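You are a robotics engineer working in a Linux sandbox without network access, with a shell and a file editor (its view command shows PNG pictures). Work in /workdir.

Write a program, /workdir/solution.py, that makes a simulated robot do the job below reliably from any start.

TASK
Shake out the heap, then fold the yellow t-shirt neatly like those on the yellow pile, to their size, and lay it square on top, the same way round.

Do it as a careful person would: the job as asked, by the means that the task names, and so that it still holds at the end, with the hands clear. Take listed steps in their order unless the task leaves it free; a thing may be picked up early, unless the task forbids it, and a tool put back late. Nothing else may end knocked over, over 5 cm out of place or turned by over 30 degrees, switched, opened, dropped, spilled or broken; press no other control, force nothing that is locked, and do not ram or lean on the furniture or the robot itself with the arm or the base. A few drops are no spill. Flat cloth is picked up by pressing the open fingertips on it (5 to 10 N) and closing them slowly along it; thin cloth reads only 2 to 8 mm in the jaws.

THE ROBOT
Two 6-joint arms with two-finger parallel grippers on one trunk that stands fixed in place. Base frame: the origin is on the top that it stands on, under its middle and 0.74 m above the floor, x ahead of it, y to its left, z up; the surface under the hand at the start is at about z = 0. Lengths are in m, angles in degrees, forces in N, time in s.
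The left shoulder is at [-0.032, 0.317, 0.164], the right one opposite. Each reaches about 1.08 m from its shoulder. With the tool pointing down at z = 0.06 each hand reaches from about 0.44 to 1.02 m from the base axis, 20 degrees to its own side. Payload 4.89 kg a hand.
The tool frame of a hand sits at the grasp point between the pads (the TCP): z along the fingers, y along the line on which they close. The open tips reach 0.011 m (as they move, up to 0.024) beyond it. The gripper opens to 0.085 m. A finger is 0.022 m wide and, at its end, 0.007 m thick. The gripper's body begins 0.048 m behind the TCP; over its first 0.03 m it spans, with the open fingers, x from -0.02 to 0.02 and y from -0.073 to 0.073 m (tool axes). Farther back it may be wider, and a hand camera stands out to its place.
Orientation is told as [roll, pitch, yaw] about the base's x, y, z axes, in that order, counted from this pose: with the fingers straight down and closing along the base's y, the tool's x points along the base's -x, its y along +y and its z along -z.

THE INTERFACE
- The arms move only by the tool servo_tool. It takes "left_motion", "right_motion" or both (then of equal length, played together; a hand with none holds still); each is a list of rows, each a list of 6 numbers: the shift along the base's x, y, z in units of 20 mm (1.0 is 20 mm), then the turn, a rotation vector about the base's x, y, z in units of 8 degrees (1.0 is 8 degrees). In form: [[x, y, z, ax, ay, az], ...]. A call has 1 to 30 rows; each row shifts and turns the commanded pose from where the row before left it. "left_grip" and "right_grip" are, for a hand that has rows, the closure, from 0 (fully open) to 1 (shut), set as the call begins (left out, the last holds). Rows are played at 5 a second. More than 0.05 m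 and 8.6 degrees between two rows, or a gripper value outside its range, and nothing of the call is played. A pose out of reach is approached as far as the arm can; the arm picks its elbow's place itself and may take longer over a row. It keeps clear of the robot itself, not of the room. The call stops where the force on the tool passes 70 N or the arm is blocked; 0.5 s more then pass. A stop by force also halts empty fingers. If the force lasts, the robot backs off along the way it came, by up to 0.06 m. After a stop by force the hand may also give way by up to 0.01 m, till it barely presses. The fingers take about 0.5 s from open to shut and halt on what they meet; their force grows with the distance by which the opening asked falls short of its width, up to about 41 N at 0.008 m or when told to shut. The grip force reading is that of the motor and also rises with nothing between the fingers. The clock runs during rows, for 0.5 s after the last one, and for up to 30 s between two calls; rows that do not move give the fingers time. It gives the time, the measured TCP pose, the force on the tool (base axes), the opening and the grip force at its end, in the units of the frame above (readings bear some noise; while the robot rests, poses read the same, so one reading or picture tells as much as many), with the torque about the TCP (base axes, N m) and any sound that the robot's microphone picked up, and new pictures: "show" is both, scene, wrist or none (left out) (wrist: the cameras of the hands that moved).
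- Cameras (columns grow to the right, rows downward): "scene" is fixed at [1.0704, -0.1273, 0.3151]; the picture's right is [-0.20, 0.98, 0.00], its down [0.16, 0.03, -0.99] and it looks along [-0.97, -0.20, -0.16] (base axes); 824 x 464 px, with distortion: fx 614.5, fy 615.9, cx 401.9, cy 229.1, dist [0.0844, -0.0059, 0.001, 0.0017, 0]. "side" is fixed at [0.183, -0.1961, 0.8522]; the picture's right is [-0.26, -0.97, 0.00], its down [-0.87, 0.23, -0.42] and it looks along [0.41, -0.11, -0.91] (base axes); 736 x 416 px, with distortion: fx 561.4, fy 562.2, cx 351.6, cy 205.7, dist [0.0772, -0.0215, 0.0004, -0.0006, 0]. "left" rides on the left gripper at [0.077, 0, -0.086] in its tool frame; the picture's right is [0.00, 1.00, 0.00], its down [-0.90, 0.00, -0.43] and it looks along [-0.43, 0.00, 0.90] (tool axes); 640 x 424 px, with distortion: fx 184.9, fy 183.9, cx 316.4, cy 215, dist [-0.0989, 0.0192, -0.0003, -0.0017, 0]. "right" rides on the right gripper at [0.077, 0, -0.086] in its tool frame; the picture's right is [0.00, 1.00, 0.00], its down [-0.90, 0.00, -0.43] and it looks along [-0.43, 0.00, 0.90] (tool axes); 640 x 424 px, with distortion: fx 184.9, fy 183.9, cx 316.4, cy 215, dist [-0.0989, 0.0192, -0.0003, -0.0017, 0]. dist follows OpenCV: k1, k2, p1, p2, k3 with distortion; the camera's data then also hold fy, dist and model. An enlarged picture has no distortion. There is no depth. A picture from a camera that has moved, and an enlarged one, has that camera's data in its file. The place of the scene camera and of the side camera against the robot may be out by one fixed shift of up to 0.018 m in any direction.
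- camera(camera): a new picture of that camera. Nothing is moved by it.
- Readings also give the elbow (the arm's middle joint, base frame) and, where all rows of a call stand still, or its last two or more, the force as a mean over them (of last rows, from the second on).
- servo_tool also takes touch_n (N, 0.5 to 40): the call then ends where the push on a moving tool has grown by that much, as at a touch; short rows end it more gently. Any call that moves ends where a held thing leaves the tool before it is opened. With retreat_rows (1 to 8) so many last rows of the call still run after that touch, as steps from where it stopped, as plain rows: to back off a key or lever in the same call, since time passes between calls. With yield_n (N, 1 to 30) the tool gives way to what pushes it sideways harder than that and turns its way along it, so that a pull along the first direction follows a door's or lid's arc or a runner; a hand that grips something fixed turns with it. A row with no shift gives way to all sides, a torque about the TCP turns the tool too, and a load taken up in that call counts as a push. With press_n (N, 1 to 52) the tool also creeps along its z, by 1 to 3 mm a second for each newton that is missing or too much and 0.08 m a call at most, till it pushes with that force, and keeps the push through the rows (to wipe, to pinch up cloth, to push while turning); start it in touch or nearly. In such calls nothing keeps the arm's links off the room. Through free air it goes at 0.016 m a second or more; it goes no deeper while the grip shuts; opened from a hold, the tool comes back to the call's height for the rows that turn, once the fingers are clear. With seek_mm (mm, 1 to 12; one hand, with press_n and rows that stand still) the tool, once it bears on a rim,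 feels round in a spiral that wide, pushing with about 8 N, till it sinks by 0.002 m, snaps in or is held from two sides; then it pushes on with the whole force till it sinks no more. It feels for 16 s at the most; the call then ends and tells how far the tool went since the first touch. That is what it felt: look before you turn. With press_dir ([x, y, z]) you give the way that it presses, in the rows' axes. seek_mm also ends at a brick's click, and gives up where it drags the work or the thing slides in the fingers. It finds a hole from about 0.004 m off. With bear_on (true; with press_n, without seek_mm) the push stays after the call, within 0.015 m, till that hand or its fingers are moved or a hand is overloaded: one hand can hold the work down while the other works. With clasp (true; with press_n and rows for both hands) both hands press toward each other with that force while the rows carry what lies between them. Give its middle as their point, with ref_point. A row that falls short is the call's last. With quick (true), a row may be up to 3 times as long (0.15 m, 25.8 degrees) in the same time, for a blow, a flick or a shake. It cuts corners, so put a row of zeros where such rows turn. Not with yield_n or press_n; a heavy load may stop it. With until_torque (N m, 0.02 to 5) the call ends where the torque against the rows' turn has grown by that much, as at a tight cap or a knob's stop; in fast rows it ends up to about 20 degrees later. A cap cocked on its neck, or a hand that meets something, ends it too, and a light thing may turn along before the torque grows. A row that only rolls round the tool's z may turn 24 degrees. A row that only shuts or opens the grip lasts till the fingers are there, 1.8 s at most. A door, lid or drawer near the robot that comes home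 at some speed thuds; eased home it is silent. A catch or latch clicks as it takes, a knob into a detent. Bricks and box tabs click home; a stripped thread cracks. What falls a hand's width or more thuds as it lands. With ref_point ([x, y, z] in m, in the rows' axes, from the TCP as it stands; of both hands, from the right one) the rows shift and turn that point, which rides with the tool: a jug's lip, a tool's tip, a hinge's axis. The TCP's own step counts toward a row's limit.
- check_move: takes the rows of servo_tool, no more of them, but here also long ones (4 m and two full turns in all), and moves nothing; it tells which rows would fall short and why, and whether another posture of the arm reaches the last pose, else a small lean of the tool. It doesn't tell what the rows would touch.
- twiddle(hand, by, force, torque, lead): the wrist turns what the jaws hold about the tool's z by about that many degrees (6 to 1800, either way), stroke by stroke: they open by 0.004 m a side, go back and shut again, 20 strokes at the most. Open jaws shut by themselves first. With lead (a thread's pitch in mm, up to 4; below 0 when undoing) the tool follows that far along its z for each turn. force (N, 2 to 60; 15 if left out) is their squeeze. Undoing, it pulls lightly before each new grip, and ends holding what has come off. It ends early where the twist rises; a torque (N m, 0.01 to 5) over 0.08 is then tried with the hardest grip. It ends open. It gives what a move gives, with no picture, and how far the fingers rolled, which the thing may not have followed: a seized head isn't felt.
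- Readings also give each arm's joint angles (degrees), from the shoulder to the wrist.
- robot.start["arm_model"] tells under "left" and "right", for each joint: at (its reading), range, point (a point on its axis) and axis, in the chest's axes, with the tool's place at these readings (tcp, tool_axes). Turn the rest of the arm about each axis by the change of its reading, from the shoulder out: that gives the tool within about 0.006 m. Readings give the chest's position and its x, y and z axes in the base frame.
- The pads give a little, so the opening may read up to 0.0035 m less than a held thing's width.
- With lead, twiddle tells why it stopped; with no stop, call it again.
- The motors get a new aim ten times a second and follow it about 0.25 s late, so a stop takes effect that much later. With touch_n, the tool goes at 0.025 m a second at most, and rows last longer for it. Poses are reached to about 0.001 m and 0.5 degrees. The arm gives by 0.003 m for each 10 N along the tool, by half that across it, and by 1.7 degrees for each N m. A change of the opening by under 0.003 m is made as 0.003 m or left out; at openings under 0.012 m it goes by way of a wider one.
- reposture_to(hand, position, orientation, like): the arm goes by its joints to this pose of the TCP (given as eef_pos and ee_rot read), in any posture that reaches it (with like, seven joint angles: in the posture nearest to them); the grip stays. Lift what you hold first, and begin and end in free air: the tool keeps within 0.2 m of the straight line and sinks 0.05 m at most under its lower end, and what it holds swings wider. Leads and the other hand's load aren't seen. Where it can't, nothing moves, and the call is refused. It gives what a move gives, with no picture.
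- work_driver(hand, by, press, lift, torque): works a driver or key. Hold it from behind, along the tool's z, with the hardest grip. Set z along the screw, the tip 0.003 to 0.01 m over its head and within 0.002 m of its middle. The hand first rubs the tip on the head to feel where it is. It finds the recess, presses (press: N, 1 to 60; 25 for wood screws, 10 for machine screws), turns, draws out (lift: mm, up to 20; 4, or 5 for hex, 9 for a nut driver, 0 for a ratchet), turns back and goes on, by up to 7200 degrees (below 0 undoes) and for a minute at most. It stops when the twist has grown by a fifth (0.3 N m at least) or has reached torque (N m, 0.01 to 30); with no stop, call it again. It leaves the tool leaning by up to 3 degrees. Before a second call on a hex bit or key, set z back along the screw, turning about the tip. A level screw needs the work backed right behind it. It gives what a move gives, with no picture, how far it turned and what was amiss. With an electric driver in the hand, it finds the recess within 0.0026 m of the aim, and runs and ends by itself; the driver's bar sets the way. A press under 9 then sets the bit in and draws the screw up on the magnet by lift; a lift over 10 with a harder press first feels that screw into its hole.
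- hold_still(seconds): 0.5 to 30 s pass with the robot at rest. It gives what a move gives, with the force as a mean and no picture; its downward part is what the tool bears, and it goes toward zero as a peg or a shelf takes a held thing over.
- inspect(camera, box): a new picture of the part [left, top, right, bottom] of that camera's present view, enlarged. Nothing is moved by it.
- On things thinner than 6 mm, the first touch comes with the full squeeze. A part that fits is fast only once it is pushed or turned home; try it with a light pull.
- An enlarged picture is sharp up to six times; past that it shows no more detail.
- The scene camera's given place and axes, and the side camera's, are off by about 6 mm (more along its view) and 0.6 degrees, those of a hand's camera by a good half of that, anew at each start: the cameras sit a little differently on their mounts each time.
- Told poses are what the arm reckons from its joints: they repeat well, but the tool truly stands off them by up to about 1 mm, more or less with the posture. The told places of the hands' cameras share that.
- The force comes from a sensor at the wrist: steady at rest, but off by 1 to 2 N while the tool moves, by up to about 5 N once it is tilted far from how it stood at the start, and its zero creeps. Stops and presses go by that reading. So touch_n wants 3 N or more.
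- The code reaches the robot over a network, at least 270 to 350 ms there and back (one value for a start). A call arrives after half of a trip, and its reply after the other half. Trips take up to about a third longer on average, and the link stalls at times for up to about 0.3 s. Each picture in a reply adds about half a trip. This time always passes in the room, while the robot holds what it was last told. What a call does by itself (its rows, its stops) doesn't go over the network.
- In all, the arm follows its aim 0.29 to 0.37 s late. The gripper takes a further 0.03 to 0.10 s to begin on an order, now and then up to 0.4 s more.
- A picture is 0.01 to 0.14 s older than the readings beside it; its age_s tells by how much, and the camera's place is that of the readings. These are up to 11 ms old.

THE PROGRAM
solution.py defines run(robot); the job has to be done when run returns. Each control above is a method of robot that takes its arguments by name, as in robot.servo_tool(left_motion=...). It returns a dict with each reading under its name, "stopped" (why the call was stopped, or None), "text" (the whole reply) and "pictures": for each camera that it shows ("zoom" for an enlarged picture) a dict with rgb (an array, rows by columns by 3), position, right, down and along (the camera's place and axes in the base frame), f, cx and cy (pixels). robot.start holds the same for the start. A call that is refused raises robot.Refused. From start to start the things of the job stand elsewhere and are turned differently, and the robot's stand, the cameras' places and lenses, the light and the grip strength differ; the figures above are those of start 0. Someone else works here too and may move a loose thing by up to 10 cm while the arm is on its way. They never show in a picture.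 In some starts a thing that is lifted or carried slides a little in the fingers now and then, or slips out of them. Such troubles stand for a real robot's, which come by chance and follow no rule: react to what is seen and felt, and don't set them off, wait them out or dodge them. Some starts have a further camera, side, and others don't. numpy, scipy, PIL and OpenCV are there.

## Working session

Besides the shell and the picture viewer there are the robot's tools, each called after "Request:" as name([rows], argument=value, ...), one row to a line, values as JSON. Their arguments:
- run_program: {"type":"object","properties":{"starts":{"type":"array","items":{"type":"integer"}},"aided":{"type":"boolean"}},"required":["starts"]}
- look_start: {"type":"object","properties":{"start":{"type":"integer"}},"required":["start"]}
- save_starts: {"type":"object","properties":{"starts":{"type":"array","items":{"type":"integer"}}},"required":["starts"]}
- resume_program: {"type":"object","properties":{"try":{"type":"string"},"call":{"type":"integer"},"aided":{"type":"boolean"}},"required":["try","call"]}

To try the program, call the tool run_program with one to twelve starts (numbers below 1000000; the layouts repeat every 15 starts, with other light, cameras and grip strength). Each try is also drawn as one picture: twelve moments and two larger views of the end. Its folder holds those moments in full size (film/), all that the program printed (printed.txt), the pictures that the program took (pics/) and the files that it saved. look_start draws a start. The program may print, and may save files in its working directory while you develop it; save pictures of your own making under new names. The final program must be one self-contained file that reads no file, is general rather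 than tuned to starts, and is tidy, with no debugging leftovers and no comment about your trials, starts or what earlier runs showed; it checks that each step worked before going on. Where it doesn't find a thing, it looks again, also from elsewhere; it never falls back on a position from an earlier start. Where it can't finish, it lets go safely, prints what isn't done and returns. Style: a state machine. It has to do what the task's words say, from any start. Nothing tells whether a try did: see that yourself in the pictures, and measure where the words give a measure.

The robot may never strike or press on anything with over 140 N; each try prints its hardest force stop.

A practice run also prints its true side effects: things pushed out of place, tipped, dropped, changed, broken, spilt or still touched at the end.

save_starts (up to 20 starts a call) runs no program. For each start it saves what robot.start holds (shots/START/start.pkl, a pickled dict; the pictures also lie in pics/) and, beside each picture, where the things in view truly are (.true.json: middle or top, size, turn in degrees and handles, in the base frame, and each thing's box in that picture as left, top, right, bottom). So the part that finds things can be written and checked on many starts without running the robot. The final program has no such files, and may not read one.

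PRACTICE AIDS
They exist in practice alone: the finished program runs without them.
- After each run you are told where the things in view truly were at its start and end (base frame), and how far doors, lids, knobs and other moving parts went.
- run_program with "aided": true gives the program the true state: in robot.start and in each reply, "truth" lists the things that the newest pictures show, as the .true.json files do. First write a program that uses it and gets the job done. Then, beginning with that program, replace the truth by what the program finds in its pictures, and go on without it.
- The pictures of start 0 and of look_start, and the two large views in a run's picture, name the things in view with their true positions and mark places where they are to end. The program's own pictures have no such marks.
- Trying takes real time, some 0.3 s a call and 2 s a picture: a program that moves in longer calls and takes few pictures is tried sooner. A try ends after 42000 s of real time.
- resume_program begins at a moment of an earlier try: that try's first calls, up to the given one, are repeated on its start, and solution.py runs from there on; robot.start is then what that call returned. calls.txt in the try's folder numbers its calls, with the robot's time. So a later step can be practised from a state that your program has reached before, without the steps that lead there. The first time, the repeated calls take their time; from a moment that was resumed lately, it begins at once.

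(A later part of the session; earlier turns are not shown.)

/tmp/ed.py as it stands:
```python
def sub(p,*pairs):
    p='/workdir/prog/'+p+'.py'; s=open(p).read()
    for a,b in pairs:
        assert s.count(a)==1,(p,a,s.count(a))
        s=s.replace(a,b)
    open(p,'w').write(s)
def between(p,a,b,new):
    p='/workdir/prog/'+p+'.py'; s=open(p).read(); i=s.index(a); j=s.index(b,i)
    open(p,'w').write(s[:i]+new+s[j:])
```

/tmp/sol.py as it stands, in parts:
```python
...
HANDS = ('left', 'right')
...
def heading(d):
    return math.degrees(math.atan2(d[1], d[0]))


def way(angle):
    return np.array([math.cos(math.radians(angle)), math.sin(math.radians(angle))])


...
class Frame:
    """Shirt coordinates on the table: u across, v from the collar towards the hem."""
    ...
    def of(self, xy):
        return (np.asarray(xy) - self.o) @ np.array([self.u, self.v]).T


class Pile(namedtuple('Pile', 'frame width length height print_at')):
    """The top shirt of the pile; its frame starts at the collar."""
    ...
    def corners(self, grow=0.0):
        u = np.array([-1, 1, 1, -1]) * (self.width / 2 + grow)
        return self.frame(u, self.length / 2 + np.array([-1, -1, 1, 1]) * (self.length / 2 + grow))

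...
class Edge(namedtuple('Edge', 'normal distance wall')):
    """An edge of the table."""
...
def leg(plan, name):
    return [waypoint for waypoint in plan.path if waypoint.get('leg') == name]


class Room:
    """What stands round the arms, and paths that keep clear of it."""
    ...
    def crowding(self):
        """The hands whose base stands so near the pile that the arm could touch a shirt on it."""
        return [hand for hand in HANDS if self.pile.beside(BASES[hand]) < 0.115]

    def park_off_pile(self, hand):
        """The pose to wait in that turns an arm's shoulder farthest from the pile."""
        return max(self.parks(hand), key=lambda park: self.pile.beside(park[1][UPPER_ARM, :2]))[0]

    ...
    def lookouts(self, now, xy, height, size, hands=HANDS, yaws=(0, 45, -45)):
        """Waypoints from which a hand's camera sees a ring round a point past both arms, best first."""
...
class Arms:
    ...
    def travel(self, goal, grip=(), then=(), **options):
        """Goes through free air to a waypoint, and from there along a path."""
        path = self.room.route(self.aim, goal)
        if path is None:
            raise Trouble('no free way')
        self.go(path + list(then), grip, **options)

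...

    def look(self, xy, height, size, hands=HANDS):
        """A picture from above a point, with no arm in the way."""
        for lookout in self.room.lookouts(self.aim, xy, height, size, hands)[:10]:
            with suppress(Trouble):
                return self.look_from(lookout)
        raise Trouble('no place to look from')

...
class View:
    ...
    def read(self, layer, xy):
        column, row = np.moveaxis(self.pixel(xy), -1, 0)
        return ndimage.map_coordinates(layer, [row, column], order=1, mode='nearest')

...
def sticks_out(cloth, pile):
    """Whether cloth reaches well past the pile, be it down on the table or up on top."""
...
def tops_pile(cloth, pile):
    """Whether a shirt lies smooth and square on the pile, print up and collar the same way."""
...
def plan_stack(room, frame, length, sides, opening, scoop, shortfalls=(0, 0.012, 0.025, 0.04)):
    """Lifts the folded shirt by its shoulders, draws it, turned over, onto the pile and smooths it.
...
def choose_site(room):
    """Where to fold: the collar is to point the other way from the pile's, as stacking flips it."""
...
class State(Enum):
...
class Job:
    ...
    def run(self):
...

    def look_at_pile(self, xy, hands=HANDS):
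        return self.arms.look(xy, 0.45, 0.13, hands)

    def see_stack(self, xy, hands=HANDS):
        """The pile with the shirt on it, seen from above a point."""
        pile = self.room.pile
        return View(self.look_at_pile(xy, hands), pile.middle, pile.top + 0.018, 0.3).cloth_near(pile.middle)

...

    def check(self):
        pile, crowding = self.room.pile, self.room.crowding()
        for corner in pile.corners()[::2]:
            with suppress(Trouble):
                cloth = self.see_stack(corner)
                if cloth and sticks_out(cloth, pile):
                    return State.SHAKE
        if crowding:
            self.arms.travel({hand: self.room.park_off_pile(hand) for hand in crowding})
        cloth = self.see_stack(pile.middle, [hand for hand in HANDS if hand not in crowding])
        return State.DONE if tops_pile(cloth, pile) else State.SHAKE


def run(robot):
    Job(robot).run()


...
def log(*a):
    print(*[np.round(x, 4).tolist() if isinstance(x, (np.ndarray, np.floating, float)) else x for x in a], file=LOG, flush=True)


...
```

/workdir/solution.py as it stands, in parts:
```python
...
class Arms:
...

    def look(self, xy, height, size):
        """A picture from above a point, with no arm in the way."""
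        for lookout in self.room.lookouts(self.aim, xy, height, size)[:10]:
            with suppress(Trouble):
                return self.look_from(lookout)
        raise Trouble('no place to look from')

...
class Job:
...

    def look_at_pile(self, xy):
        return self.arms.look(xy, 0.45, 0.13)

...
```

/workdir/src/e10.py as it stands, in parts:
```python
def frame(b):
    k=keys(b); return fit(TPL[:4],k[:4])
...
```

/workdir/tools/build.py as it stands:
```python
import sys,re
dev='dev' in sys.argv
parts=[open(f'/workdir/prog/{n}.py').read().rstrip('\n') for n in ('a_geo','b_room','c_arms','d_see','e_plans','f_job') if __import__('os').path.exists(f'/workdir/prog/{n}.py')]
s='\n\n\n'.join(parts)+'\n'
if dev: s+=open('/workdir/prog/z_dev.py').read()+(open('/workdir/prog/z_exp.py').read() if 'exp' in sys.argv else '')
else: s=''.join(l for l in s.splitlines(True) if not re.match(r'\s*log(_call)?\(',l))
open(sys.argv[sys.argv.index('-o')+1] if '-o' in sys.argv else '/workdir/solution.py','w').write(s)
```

```bash
cd /workdir; cat > /tmp/e31.py <<'E'
exec(open('/tmp/ed.py').read())
between('f_job','    def check(self):','\n\ndef run(robot)','''    def check(self):
        pile = self.room.pile
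        if not tops_pile(self.see_stack(pile.middle), pile):
            return State.SHAKE
        for corner in pile.corners()[::2]:
            with suppress(Trouble):
                cloth = self.see_stack(corner)
                if cloth and sticks_out(cloth, pile):
                    return State.SHAKE
        for hand in self.room.crowding():
            self.arms.travel({hand: self.room.park_off_pile(hand)})
        return State.DONE
''')
sub('f_job',("    def look_at_pile(self, xy, hands=HANDS):\n        return self.arms.look(xy, 0.45, 0.13, hands)","    def look_at_pile(self, xy):\n        return self.arms.look(xy, 0.45, 0.13)"),
("def see_stack(self, xy, hands=HANDS):","def see_stack(self, xy):"),("self.look_at_pile(xy, hands)","self.look_at_pile(xy)"))
sub('c_arms',("    def look(self, xy, height, size, hands=HANDS):","    def look(self, xy, height, size):"),
("self.room.lookouts(self.aim, xy, height, size, hands)[:10]","self.room.lookouts(self.aim, xy, height, size)[:10]"))
E
python /tmp/e31.py; python tools/build.py dev -o /tmp/sol.py; cat > /tmp/u7.py <<'E'
import sys,re,time,os,importlib.util,numpy as np
os.chdir('/tmp')
def load(path,name):
    sp=importlib.util.spec_from_file_location(name,path); m=importlib.util.module_from_spec(sp); sp.loader.exec_module(m); m.log=lambda *a:None; return m
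O=load('/workdir/runs/028_start227/solution.py','old'); N=load('/tmp/sol.py','new')
def room(S,d):
    L=open(f'/workdir/runs/{d}/log.txt').read(); r=S.Room()
    r.edges=[S.Edge(S.way(a),x,w) for a,x,w in eval(re.search(r'^edges (.*)',L,re.M)[1])]
    m=re.search(r'^pile (\[.*?\]) (.*)',L,re.M); h,w,l,z=map(float,m[2].split()); v=S.way(h)
    r.pile=S.Pile(S.Frame(np.array(eval(m[1]))-v*l/2,v),w,l,z,0.145)
    m=re.search(r'^chosen (\[.*?\]) (.*)',L,re.M); return r,S.Frame(eval(m[1]),S.way(float(m[2])))
if __name__=='__main__':
  for d in sys.argv[1:]:
    o=[]
    for S in (O,N):
        r,site=room(S,d); half=r.pile.width/2; t=time.time()
        p=S.plan_stack(r,site,0.245,{1:half,-1:half},*([10] if S is O else [0.068,10]))
        far=p and max(r.pile.frame.of((w[h][0]+S.TIP*w[h][1][:,2])[:2])[1] for w in S.leg(p,'lay') for h in S.HANDS)
        t1=time.time(); s=S.choose_site(r)
        o.append(f"{p and round(p.cost,3)} far {far:.3f} {t1-t:.0f}s site {s.o.round(3)} {S.heading(s.v):.0f} {time.time()-t1:.0f}s")
    print(d,'L%d'%(int(d[9:])%15),*o,sep=' | ',flush=True)
E
(python /tmp/u7.py 028_start211 028_start226 028_start227 027_start197 028_start247 028_start232 027_start217 028_start270 028_start240 > /tmp/o1.txt 2>&1 & python /tmp/u7.py 028_start198 027_start199 027_start200 026_start186 028_start203 027_start204 027_start205 026_start191 026_start192 028_start208 026_start194 028_start255 > /tmp/o2.txt 2>&1; wait); cat /tmp/o1.txt /tmp/o2.txt
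```

```text
Still running in the background as job /tmp/bash_jobs.1000/cc3b8f2cf252 (pid 16343).
```

```bash
cat /tmp/bash_jobs.1000/cc3b8f2cf252/stdout /tmp/bash_jobs.1000/cc3b8f2cf252/stderr
```

```text
028_start211 | L1 | 0.026 far 0.246 4s site [0.235 0.004] 2 9s | 0.026 far 0.246 4s site [0.235 0.004] 2 8s
028_start226 | L1 | 0.025 far 0.245 3s site [0.245 0.014] 2 11s | 0.025 far 0.245 3s site [0.245 0.014] 2 10s
028_start227 | L2 | 0.057 far 0.245 7s site [0.227 0.035] -7 16s | 0.056 far 0.245 7s site [0.227 0.035] -7 15s
027_start197 | L2 | 0.055 far 0.246 7s site [0.226 0.055] 4 16s | 0.055 far 0.246 7s site [0.226 0.055] 4 14s
028_start247 | L7 | 0.068 far 0.245 3s site [0.135 0.068] -2 31s | 0.068 far 0.245 3s site [0.135 0.068] -2 42s
028_start232 | L7 | 0.225 far 0.243 5s site [0.125 0.082] -3 34s | 0.225 far 0.243 5s site [0.135 0.012] -3 39s
027_start217 | L7 | 0.087 far 0.243 5s site [0.135 0.082] -3 31s | 0.087 far 0.243 5s site [0.135 0.082] -3 41s
028_start270 | L0 | 0.026 far 0.247 6s site [ 0.661 -0.207] -169 85s | 0.026 far 0.247 6s site [ 0.661 -0.207] -169 81s
028_start240 | L0 | 0.027 far 0.246 6s site [ 0.65  -0.204] -168 117s | 0.028 far 0.246 6s site [ 0.65  -0.204] -168 115s
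028_start198 | L3 | 0.029 far 0.244 3s site [0.225 0.123] 2 8s | 0.029 far 0.244 4s site [0.225 0.123] 2 8s
027_start199 | L4 | 0.039 far 0.244 3s site [0.245 0.02 ] -0 10s | 0.039 far 0.244 4s site [0.245 0.02 ] -0 9s
027_start200 | L5 | 0.027 far 0.245 3s site [0.226 0.075] -7 4s | 0.027 far 0.245 3s site [0.226 0.075] -7 4s
026_start186 | L6 | 0.051 far 0.244 3s site [0.221 0.008] 14 7s | 0.051 far 0.244 3s site [0.221 0.008] 14 7s
028_start203 | L8 | 0.036 far 0.246 3s site [0.225 0.111] 2 8s | 0.036 far 0.246 3s site [0.225 0.111] 2 8s
027_start204 | L9 | 0.031 far 0.244 3s site [0.235 0.089] -2 8s | 0.031 far 0.244 3s site [0.235 0.089] -2 8s
027_start205 | L10 | 0.016 far 0.245 3s site [0.227 0.137] -7 6s | 0.016 far 0.245 3s site [0.227 0.137] -7 8s
026_start191 | L11 | 0.044 far 0.245 3s site [0.226 0.117] 6 9s | 0.044 far 0.245 4s site [0.226 0.117] 6 9s
026_start192 | L12 | 0.037 far 0.243 3s site [0.235 0.095] -1 7s | 0.037 far 0.243 3s site [0.235 0.095] -1 7s
028_start208 | L13 | 0.018 far 0.246 3s site [0.226 0.05 ] 5 7s | 0.018 far 0.246 3s site [0.226 0.05 ] 5 7s
026_start194 | L14 | 0.024 far 0.242 3s site [0.235 0.11 ] -0 8s | 0.024 far 0.242 3s site [0.235 0.11 ] -0 8s
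028_start255 | L0 | 0.028 far 0.244 5s site [ 0.661 -0.207] -168 135s | 0.028 far 0.244 6s site [ 0.661 -0.207] -168 150s
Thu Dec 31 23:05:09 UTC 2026
```

```bash
cd /workdir; ls; ls prog tools; wc -l prog/*; cat prog/z_dev*; cat /tmp/ed.py
```

```text
log.txt
pics
prog
prog_v1
prog_v2
prog_v3
prog_v4
prog_v5
runs
shots
solution.py
src
start0
tools
view
prog:
a_geo.py
b_room.py
c_arms.py
d_see.py
e_plans.py
f_job.py
z_dev.py
z_exp.py

tools:
build.py
d2.py
dry.py
geo.py
k1.py
m10.py
m11.py
m12.py
m2.py
m3.py
m4.py
m5.py
m6.py
m7.py
m8.py
m9.py
mont.py
p1.py
rooms.pkl
s3.py
sv.py
t1.py
  119 prog/a_geo.py
  334 prog/b_room.py
  165 prog/c_arms.py
  415 prog/d_see.py
  243 prog/e_plans.py
  316 prog/f_job.py
   54 prog/z_dev.py
   36 prog/z_exp.py
 1682 total


LOG = open('log.txt', 'w')
CALLS = [0]


def log(*a):
    print(*[np.round(x, 4).tolist() if isinstance(x, (np.ndarray, np.floating, float)) else x for x in a], file=LOG, flush=True)


def log_call(L):
    CALLS[0] += 1
    if L is None:
        return log(f'#{CALLS[0]} inspect')
    f = lambda h: f"{h[0]}={np.round(L[h+'_eef_pos'],3).tolist()} {np.round(L[h+'_ee_rot']).astype(int).tolist()} w={L[h+'_grip_width']} F={np.round(L[h+'_force']).astype(int).tolist()}"
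    log(f"#{CALLS[0]} t={L['clock']} {(L.get('stopped') or '')[:90]} {f('left')} {f('right')}".replace(', ', ','))
    if 'reach' in L['text'] or 'short' in L['text']:
        log('   TEXT', [l for l in L['text'].splitlines() if 'reach' in l or 'short' in l])
    if L['clock'] > LIMIT:
        raise TimeUp


class TimeUp(BaseException):
    pass


class Spy:
    def __init__(self, robot):
        self.robot = robot

    def __getattr__(self, name):
        return getattr(self.robot, name)

    def inspect(self, **k):
        return self.told(self.robot.inspect(**k))

    def servo_tool(self, **k):
        return self.told(self.robot.servo_tool(**k))

    def told(self, o):
        for t in o.get('truth') or []:
            if 'shirt' in t['name'] and (t['name'].startswith('yellow') or t['centre'][2] > 0.02):
                log('   TRUTH', str({k: v for k, v in t.items() if k not in ('box', 'boxes')}).replace(', ', ',')[:600])
        return o


def run(robot):
    try:
        Job(Spy(robot)).run()
    except TimeUp:
        print('time cap')


LIMIT = 500
def sub(p,*pairs):
    p='/workdir/prog/'+p+'.py'; s=open(p).read()
    for a,b in pairs:
        assert s.count(a)==1,(p,a,s.count(a))
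        s=s.replace(a,b)
    open(p,'w').write(s)
def between(p,a,b,new):
    p='/workdir/prog/'+p+'.py'; s=open(p).read(); i=s.index(a); j=s.index(b,i)
    open(p,'w').write(s[:i]+new+s[j:])
```

```bash
cd /workdir; cat prog/f_job*
```

```text
# ---------------------------------------------------------------- the job

class State(Enum):
    SURVEY = auto()      # find the table, the pile, the shirt and a site to fold on
    SHAKE = auto()       # shake the shirt out by one end and lay it down as a line
    SPREAD = auto()      # hold it up by both ends of that line and lay it open
    FLATTEN = auto()     # hold it up by hem or shoulders until it lies flat and face down
    FOLD_SIDES = auto()
    FOLD_HALF = auto()
    STACK = auto()
    CHECK = auto()
    DONE = auto()


VISITS = {State.SURVEY: 5, State.SHAKE: 12, State.SPREAD: 13, State.FLATTEN: 28, State.FOLD_SIDES: 28,
          State.FOLD_HALF: 8, State.STACK: 9, State.CHECK: 5}  # the most to each state
PATIENCE = 1200  # s, after which the shirt is not shaken out anew


class Lost(Trouble):
    """A thing is not where it was last seen."""


class Job:
    """Each step looks first, acts only on what it finds, and gives the next state."""

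    def __init__(self, robot):
        self.robot = robot
        self.room = Room()
        self.arms = Arms(robot, self.room)
        self.visits = Counter()
        self.setbacks = 0    # steps that have failed one after the other
        self.site = None     # the frame in which the shirt is to lie flat
        self.pile_at = None  # where the pile was when that was chosen
        self.spot = None     # where the shirt should be
        self.frame = None    # its own frame, while it is being folded
        self.cloth = None    # the newest sight of it
        self.holds = []      # how it has been hung since it was shaken out
        self.folds = []      # the sides of the folds begun since it lay flat, 0 for the hem
        self.splayed = False  # whether the hem was pinched aslant for its fold
        self.missed = 0      # lifts of the folded shirt that left layers behind

    def run(self):
        steps = {State.SURVEY: self.survey, State.SHAKE: self.shake, State.SPREAD: self.spread,
                 State.FLATTEN: self.flatten, State.FOLD_SIDES: self.fold_sides,
                 State.FOLD_HALF: self.fold_half, State.STACK: self.stack, State.CHECK: self.check}
        state = State.SURVEY
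        while state is not State.DONE:
            self.visits[state] += 1
            late = state is State.SHAKE and self.arms.last['clock'] > PATIENCE
            if late or self.visits[state] > VISITS[state]:
                print(f'Not done: the shirt is not folded neatly on the pile (stuck at {state.name}).')
                self.stand_clear()
                return
            log('==', state.name, self.arms.last['clock'])
            try:
                state, self.setbacks = steps[state](), 0
            except (Trouble, self.robot.Refused, ValueError) as trouble:
                print(f'{state.name}: {trouble}')
                log('!! TROUBLE', repr(trouble))
                self.let_go()
                self.setbacks += 1
                state = self.retry(state, trouble)
        print('The shirt is folded and lies on the pile.')

    def retry(self, state, trouble):
        """The state to go on with after a step has failed."""
        if isinstance(trouble, Lost):
            return State.SURVEY
        if self.setbacks > 2 and state not in (State.SURVEY, State.CHECK):
            return State.SHAKE
        return State.FOLD_SIDES if state is State.FOLD_HALF else state

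    def let_go(self):
        with suppress(Trouble, self.robot.Refused):
            self.arms.put_back()

    def stand_clear(self):
        with suppress(Trouble, self.robot.Refused):
            self.arms.travel({hand: self.room.parks(hand)[0][0] for hand in HANDS})

    # ------------------------------------------------------------ looking

    def see_shirt(self, z=0.004, size=0.27):
        """Looks down on the shirt, a second time if part of it was out of sight."""
        for _ in range(2):
            picture = self.arms.look(self.spot, 0.54, size)
            self.cloth = View(picture, self.spot, z).cloth_near(self.spot, without=self.room.pile)
            if not self.cloth:
                raise Lost('the shirt is not in sight')
            self.spot = self.cloth.middle
            if self.cloth.whole:
                break
        return self.cloth

    def look_at_pile(self, xy):
        return self.arms.look(xy, 0.45, 0.13)

    def see_stack(self, xy):
        """The pile with the shirt on it, seen from above a point."""
        pile = self.room.pile
        return View(self.look_at_pile(xy), pile.middle, pile.top + 0.018, 0.3).cloth_near(pile.middle)

    def find_pile_again(self):
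        pile = self.room.pile
        view = View(self.look_at_pile(pile.middle), pile.middle, pile.height, 0.3)
        found = read_pile(view.cloth_near(pile.middle))
        log('pile again', found and (found.middle.round(4), round(heading(found.frame.v), 1), round(found.width, 3), round(found.length, 3)))
        if found:
            self.room.pile = found

    # ------------------------------------------------------------ steps

    def survey(self):
        pictures, apart = [], 0.26 + 0.07 * (0, 1, -1)[(self.visits[State.SURVEY] - 1) % 3]
        if not self.room.edges:  # the elbows come forwards, out of the way of walls yet unknown
            self.arms.travel({hand: (np.array([0.48, *p[1:]]), axes)
                              for hand, (p, axes) in self.arms.aim.items()})
        for x, tilt in ((0.48, 0), (0.34, 32)):
            self.arms.travel({hand: (np.array([x, apart * SIDE[hand], 0.42]), lean(AHEAD, tilt) @ DOWN)
                              for hand in HANDS}, dict.fromkeys(HANDS, OPEN), show='wrist')
            pictures += [self.arms.last['pictures'][hand] for hand in HANDS]
        known = self.room.pile
        edges = self.room.edges if known else table_outline(pictures)
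        cloths = find_cloths(pictures, edges)
        if known:
            cloths.sort(key=lambda cloth: norm(cloth.middle - known.middle))
        else:
            self.room.edges = open_edges(pictures, edges, self.arms.aim, cloths)
        log('edges', [(round(heading(e.normal)), round(float(e.distance), 3), bool(e.wall)) for e in self.room.edges])
        if len(cloths) < 2:
            if not self.site:
                raise Lost('the pile and the heap are not both in sight')
            self.spot = known.middle
            return State.SHAKE
        near = cloths[0].middle
        found = locate_print(self.arms.look_round(near, 0.47, 0.08), near)
        if not found:
            raise Lost('the pile is not in sight')
        height, offsets = found
        self.arms.offsets = {hand: self.arms.offsets[hand] + offsets[hand] for hand in HANDS}
        pile = read_pile(View(self.look_at_pile(near), near, height, 0.3).cloth_near(near))
        if not pile:
            raise Lost('the pile is not in sight')
        log('pile', pile.middle, heading(pile.frame.v), pile.width, pile.length, pile.height)
        self.room.pile = pile
        self.site, self.pile_at = choose_site(self.room), pile.middle
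        log('chosen', self.site.o, heading(self.site.v))
        self.spot = max(cloths[1:], key=lambda cloth: len(cloth.points)).middle
        return State.SHAKE

    def places_to_pick(self):
        """Pinches that would lift the shirt, the best first: point, line of closing and height."""
        pile = self.room.pile
        on_pile = pile.beside(self.spot) == 0
        if on_pile:
            picture = self.look_at_pile(pile.middle)
            cloth = View(picture, pile.middle, 0.004, 0.3).cloth_near(pile.middle, without=pile)
            if is_bare(View(picture, pile.middle, pile.height, 0.3).cloth_near(pile.middle), pile):
                raise Lost('the shirt is not on the pile')
        else:
            if self.visits[State.SHAKE] > 1:
                self.find_pile_again()
            cloth = self.see_shirt(size=0.1)
        if cloth:
            base = min(BASES.values(), key=lambda base: norm(base - cloth.middle))
            for point, closing in map(cloth.tip, cloth.ends(0.3 * unit(cloth.middle - base))):
                if self.room.pile.beside(point) > 0.05 and self.room.on_table(point) > 0.025:
                    yield point, closing, 0.003
        if on_pile:
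            v = pile.length * (0.25, 0.5, 0.75)[self.visits[State.SHAKE] % 3]
            for closing in (pile.frame.v, pile.frame.u):
                yield pile.frame(0, v), closing, pile.top + 0.03

    def shake(self):
        places = list(self.places_to_pick())
        if norm(self.room.pile.middle - self.pile_at) > 0.03:
            self.site, self.pile_at = choose_site(self.room), self.room.pile.middle
        first = self.setbacks // 2
        plans = (plan_shake(self.room, *place, self.site) for place in places[first:] + places[:first])
        self.arms.pinch(cheapest(plans, math.inf), 0.047)
        self.arms.follow('lift')
        self.arms.shake(0.12 * self.site.u, 3)
        self.arms.follow('lay')
        self.arms.release()
        self.spot, self.holds = self.site(0, 0.22), []
        return State.SPREAD

    def hang(self, plan, width, give, site):
        """Holds the cloth taut between both hands, shakes it and lays it out on a site."""
        self.arms.pinch(plan, width)
        self.arms.follow('lift')
        self.arms.stretch(give)
        self.arms.shake(0.1 * site.v, 2)
        self.arms.follow('lay')
        self.arms.release()
        self.spot = site(0, LENGTH / 2)

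    def spread(self):
        cloth, site = self.see_shirt(), self.site
        first = max(cloth.outline, key=lambda point: point @ site.u)
        second = max(cloth.outline, key=lambda point: norm(point - first))
        points, closing = zip(cloth.tip(first), cloth.tip(second))
        log('line', first, second, norm(first - second))
        plan = norm(first - second) > 0.3 and plan_spread(self.room, np.array(points), closing, site)
        if not plan:
            return State.SHAKE
        self.hang(plan, 0.047, 0.12, site)
        return State.FLATTEN

    def flatten(self):
        cloth = self.see_shirt()
        hem, neck = cloth.find(HEM), cloth.find(NECK)
        frame = Frame(neck.frame.o, hem.frame.o - neck.frame.o)
        face_up = cloth.print_shown > 0.7
        flat = lies_flat(cloth, frame, hem, neck)
        if (flat and cloth.print_shown < 0.1 and norm(frame.o - self.site.o) < 0.06
                and abs(swing(frame.v, self.site.v)) < 12 and all(rehearse_folds(self.room, frame))):
            self.frame, self.folds = frame, []
            return State.FOLD_SIDES
        ends = [(BY_HEM, hem), (BY_SHOULDERS, neck)]
        if face_up or (not flat and self.holds[-1:] == [BY_HEM]):
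            ends.reverse()
        ends = [(hold, fit.frame) for hold, fit in ends if fit.misfit < hold.misfit]
        if ends and len(self.holds) < 5:
            for site in self.sites_towards(ends[0][1], face_up):
                for hold, frame in ends:
                    plan = plan_flatten(self.room, hold, frame, face_up, site)
                    if plan:
                        log('hold', 'hem' if hold is BY_HEM else 'shoulders', face_up, site.o, heading(site.v), plan.cost)
                        self.holds.append(hold)
                        self.hang(plan, 0.04, 0.06, site)
                        return State.FLATTEN
        return State.SHAKE

    def sites_towards(self, frame, face_up):
        """The site, then places on the way to it, for when the hands can't turn the shirt at once."""
        yield self.site
        turn = swing(self.site.v, -frame.v if face_up else frame.v)
        for angle in (turn / 2, turn / 2 - math.copysign(180, turn)):
            for _, site in sites_at(self.room, heading(self.site.v) + angle):
                yield site

    def fold_sides(self):
        cloth = self.see_shirt() if self.folds else self.cloth
        frame = cloth.collar_near(self.frame)
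        if len(self.folds) > 5:
            return State.SHAKE
        if not frame or cloth.length(frame) < LENGTH - 0.035:
            return State.FLATTEN
        self.frame = frame
        log('   sides', cloth.length(frame), [tuple(np.round(list(cloth.sides(frame, v).values()), 3).tolist()) for v in (0.05, 0.1, 0.15, 0.22, 0.3, 0.39)])
        for side in (1, -1):
            marks = side_marks(cloth, frame, side, self.room.pile.width, self.folds)
            if marks:
                log('   marks', side, np.array(marks))
                self.folds.append(side)
                self.arms.pinch(plan_side(self.room, frame, side, marks), 0.035)
                self.arms.follow('fold')
                self.arms.release()
                return State.FOLD_SIDES
        return State.FOLD_HALF

    def fold_half(self):
        self.folds.append(0)
        length = self.cloth.length(self.frame)
        self.frame = self.cloth.midline(self.frame, 0.06, length - 0.03)
        sides = self.cloth.sides(self.frame, length - 0.03)
        plan = plan_half(self.room, self.frame, length, sides)
        self.arms.pinch(plan, 0.04, 8)
        self.splayed, self.missed = is_splayed(plan, self.frame.v), 0
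        self.arms.follow('fold')
        self.arms.release()
        self.spot = self.frame(0, self.room.pile.length / 2)
        return State.STACK

    def stack(self):
        cloth = self.see_shirt(0.012, 0.13)
        frame = cloth.collar_near(self.frame)
        if not frame or not is_packet(cloth, frame, self.room.pile):
            return State.SHAKE
        length = cloth.length(frame)
        self.frame = frame = cloth.midline(frame, 0.05, length - 0.03)
        sides = cloth.sides(frame, 0.07)
        self.find_pile_again()
        opening = stack_opening(length, 0.02 * self.splayed + 0.006 * self.missed)
        plan = plan_stack(self.room, frame, length, sides, opening, 10 + 5 * self.missed)
        self.arms.pinch(plan, opening, 9)
        self.arms.follow('raise', show='wrist')
        if (min(map(self.arms.width, HANDS)) < ALL_LAYERS
                or left_behind(self.arms.last['pictures'].values(), frame)):
            self.missed += 1
            raise Trouble('not all layers came up')
        self.arms.follow('carry')
        self.spot = self.room.pile.middle
        self.arms.follow('lay')
        self.arms.release(leg(plan, 'leave'))
        self.arms.go(leg(plan, 'smooth'), dict.fromkeys(HANDS, 0))
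        return State.CHECK

    def check(self):
        pile = self.room.pile
        if not tops_pile(self.see_stack(pile.middle), pile):
            return State.SHAKE
        for corner in pile.corners()[::2]:
            with suppress(Trouble):
                cloth = self.see_stack(corner)
                if cloth and sticks_out(cloth, pile):
                    return State.SHAKE
        for hand in self.room.crowding():
            self.arms.travel({hand: self.room.park_off_pile(hand)})
        return State.DONE


def run(robot):
    Job(robot).run()
```

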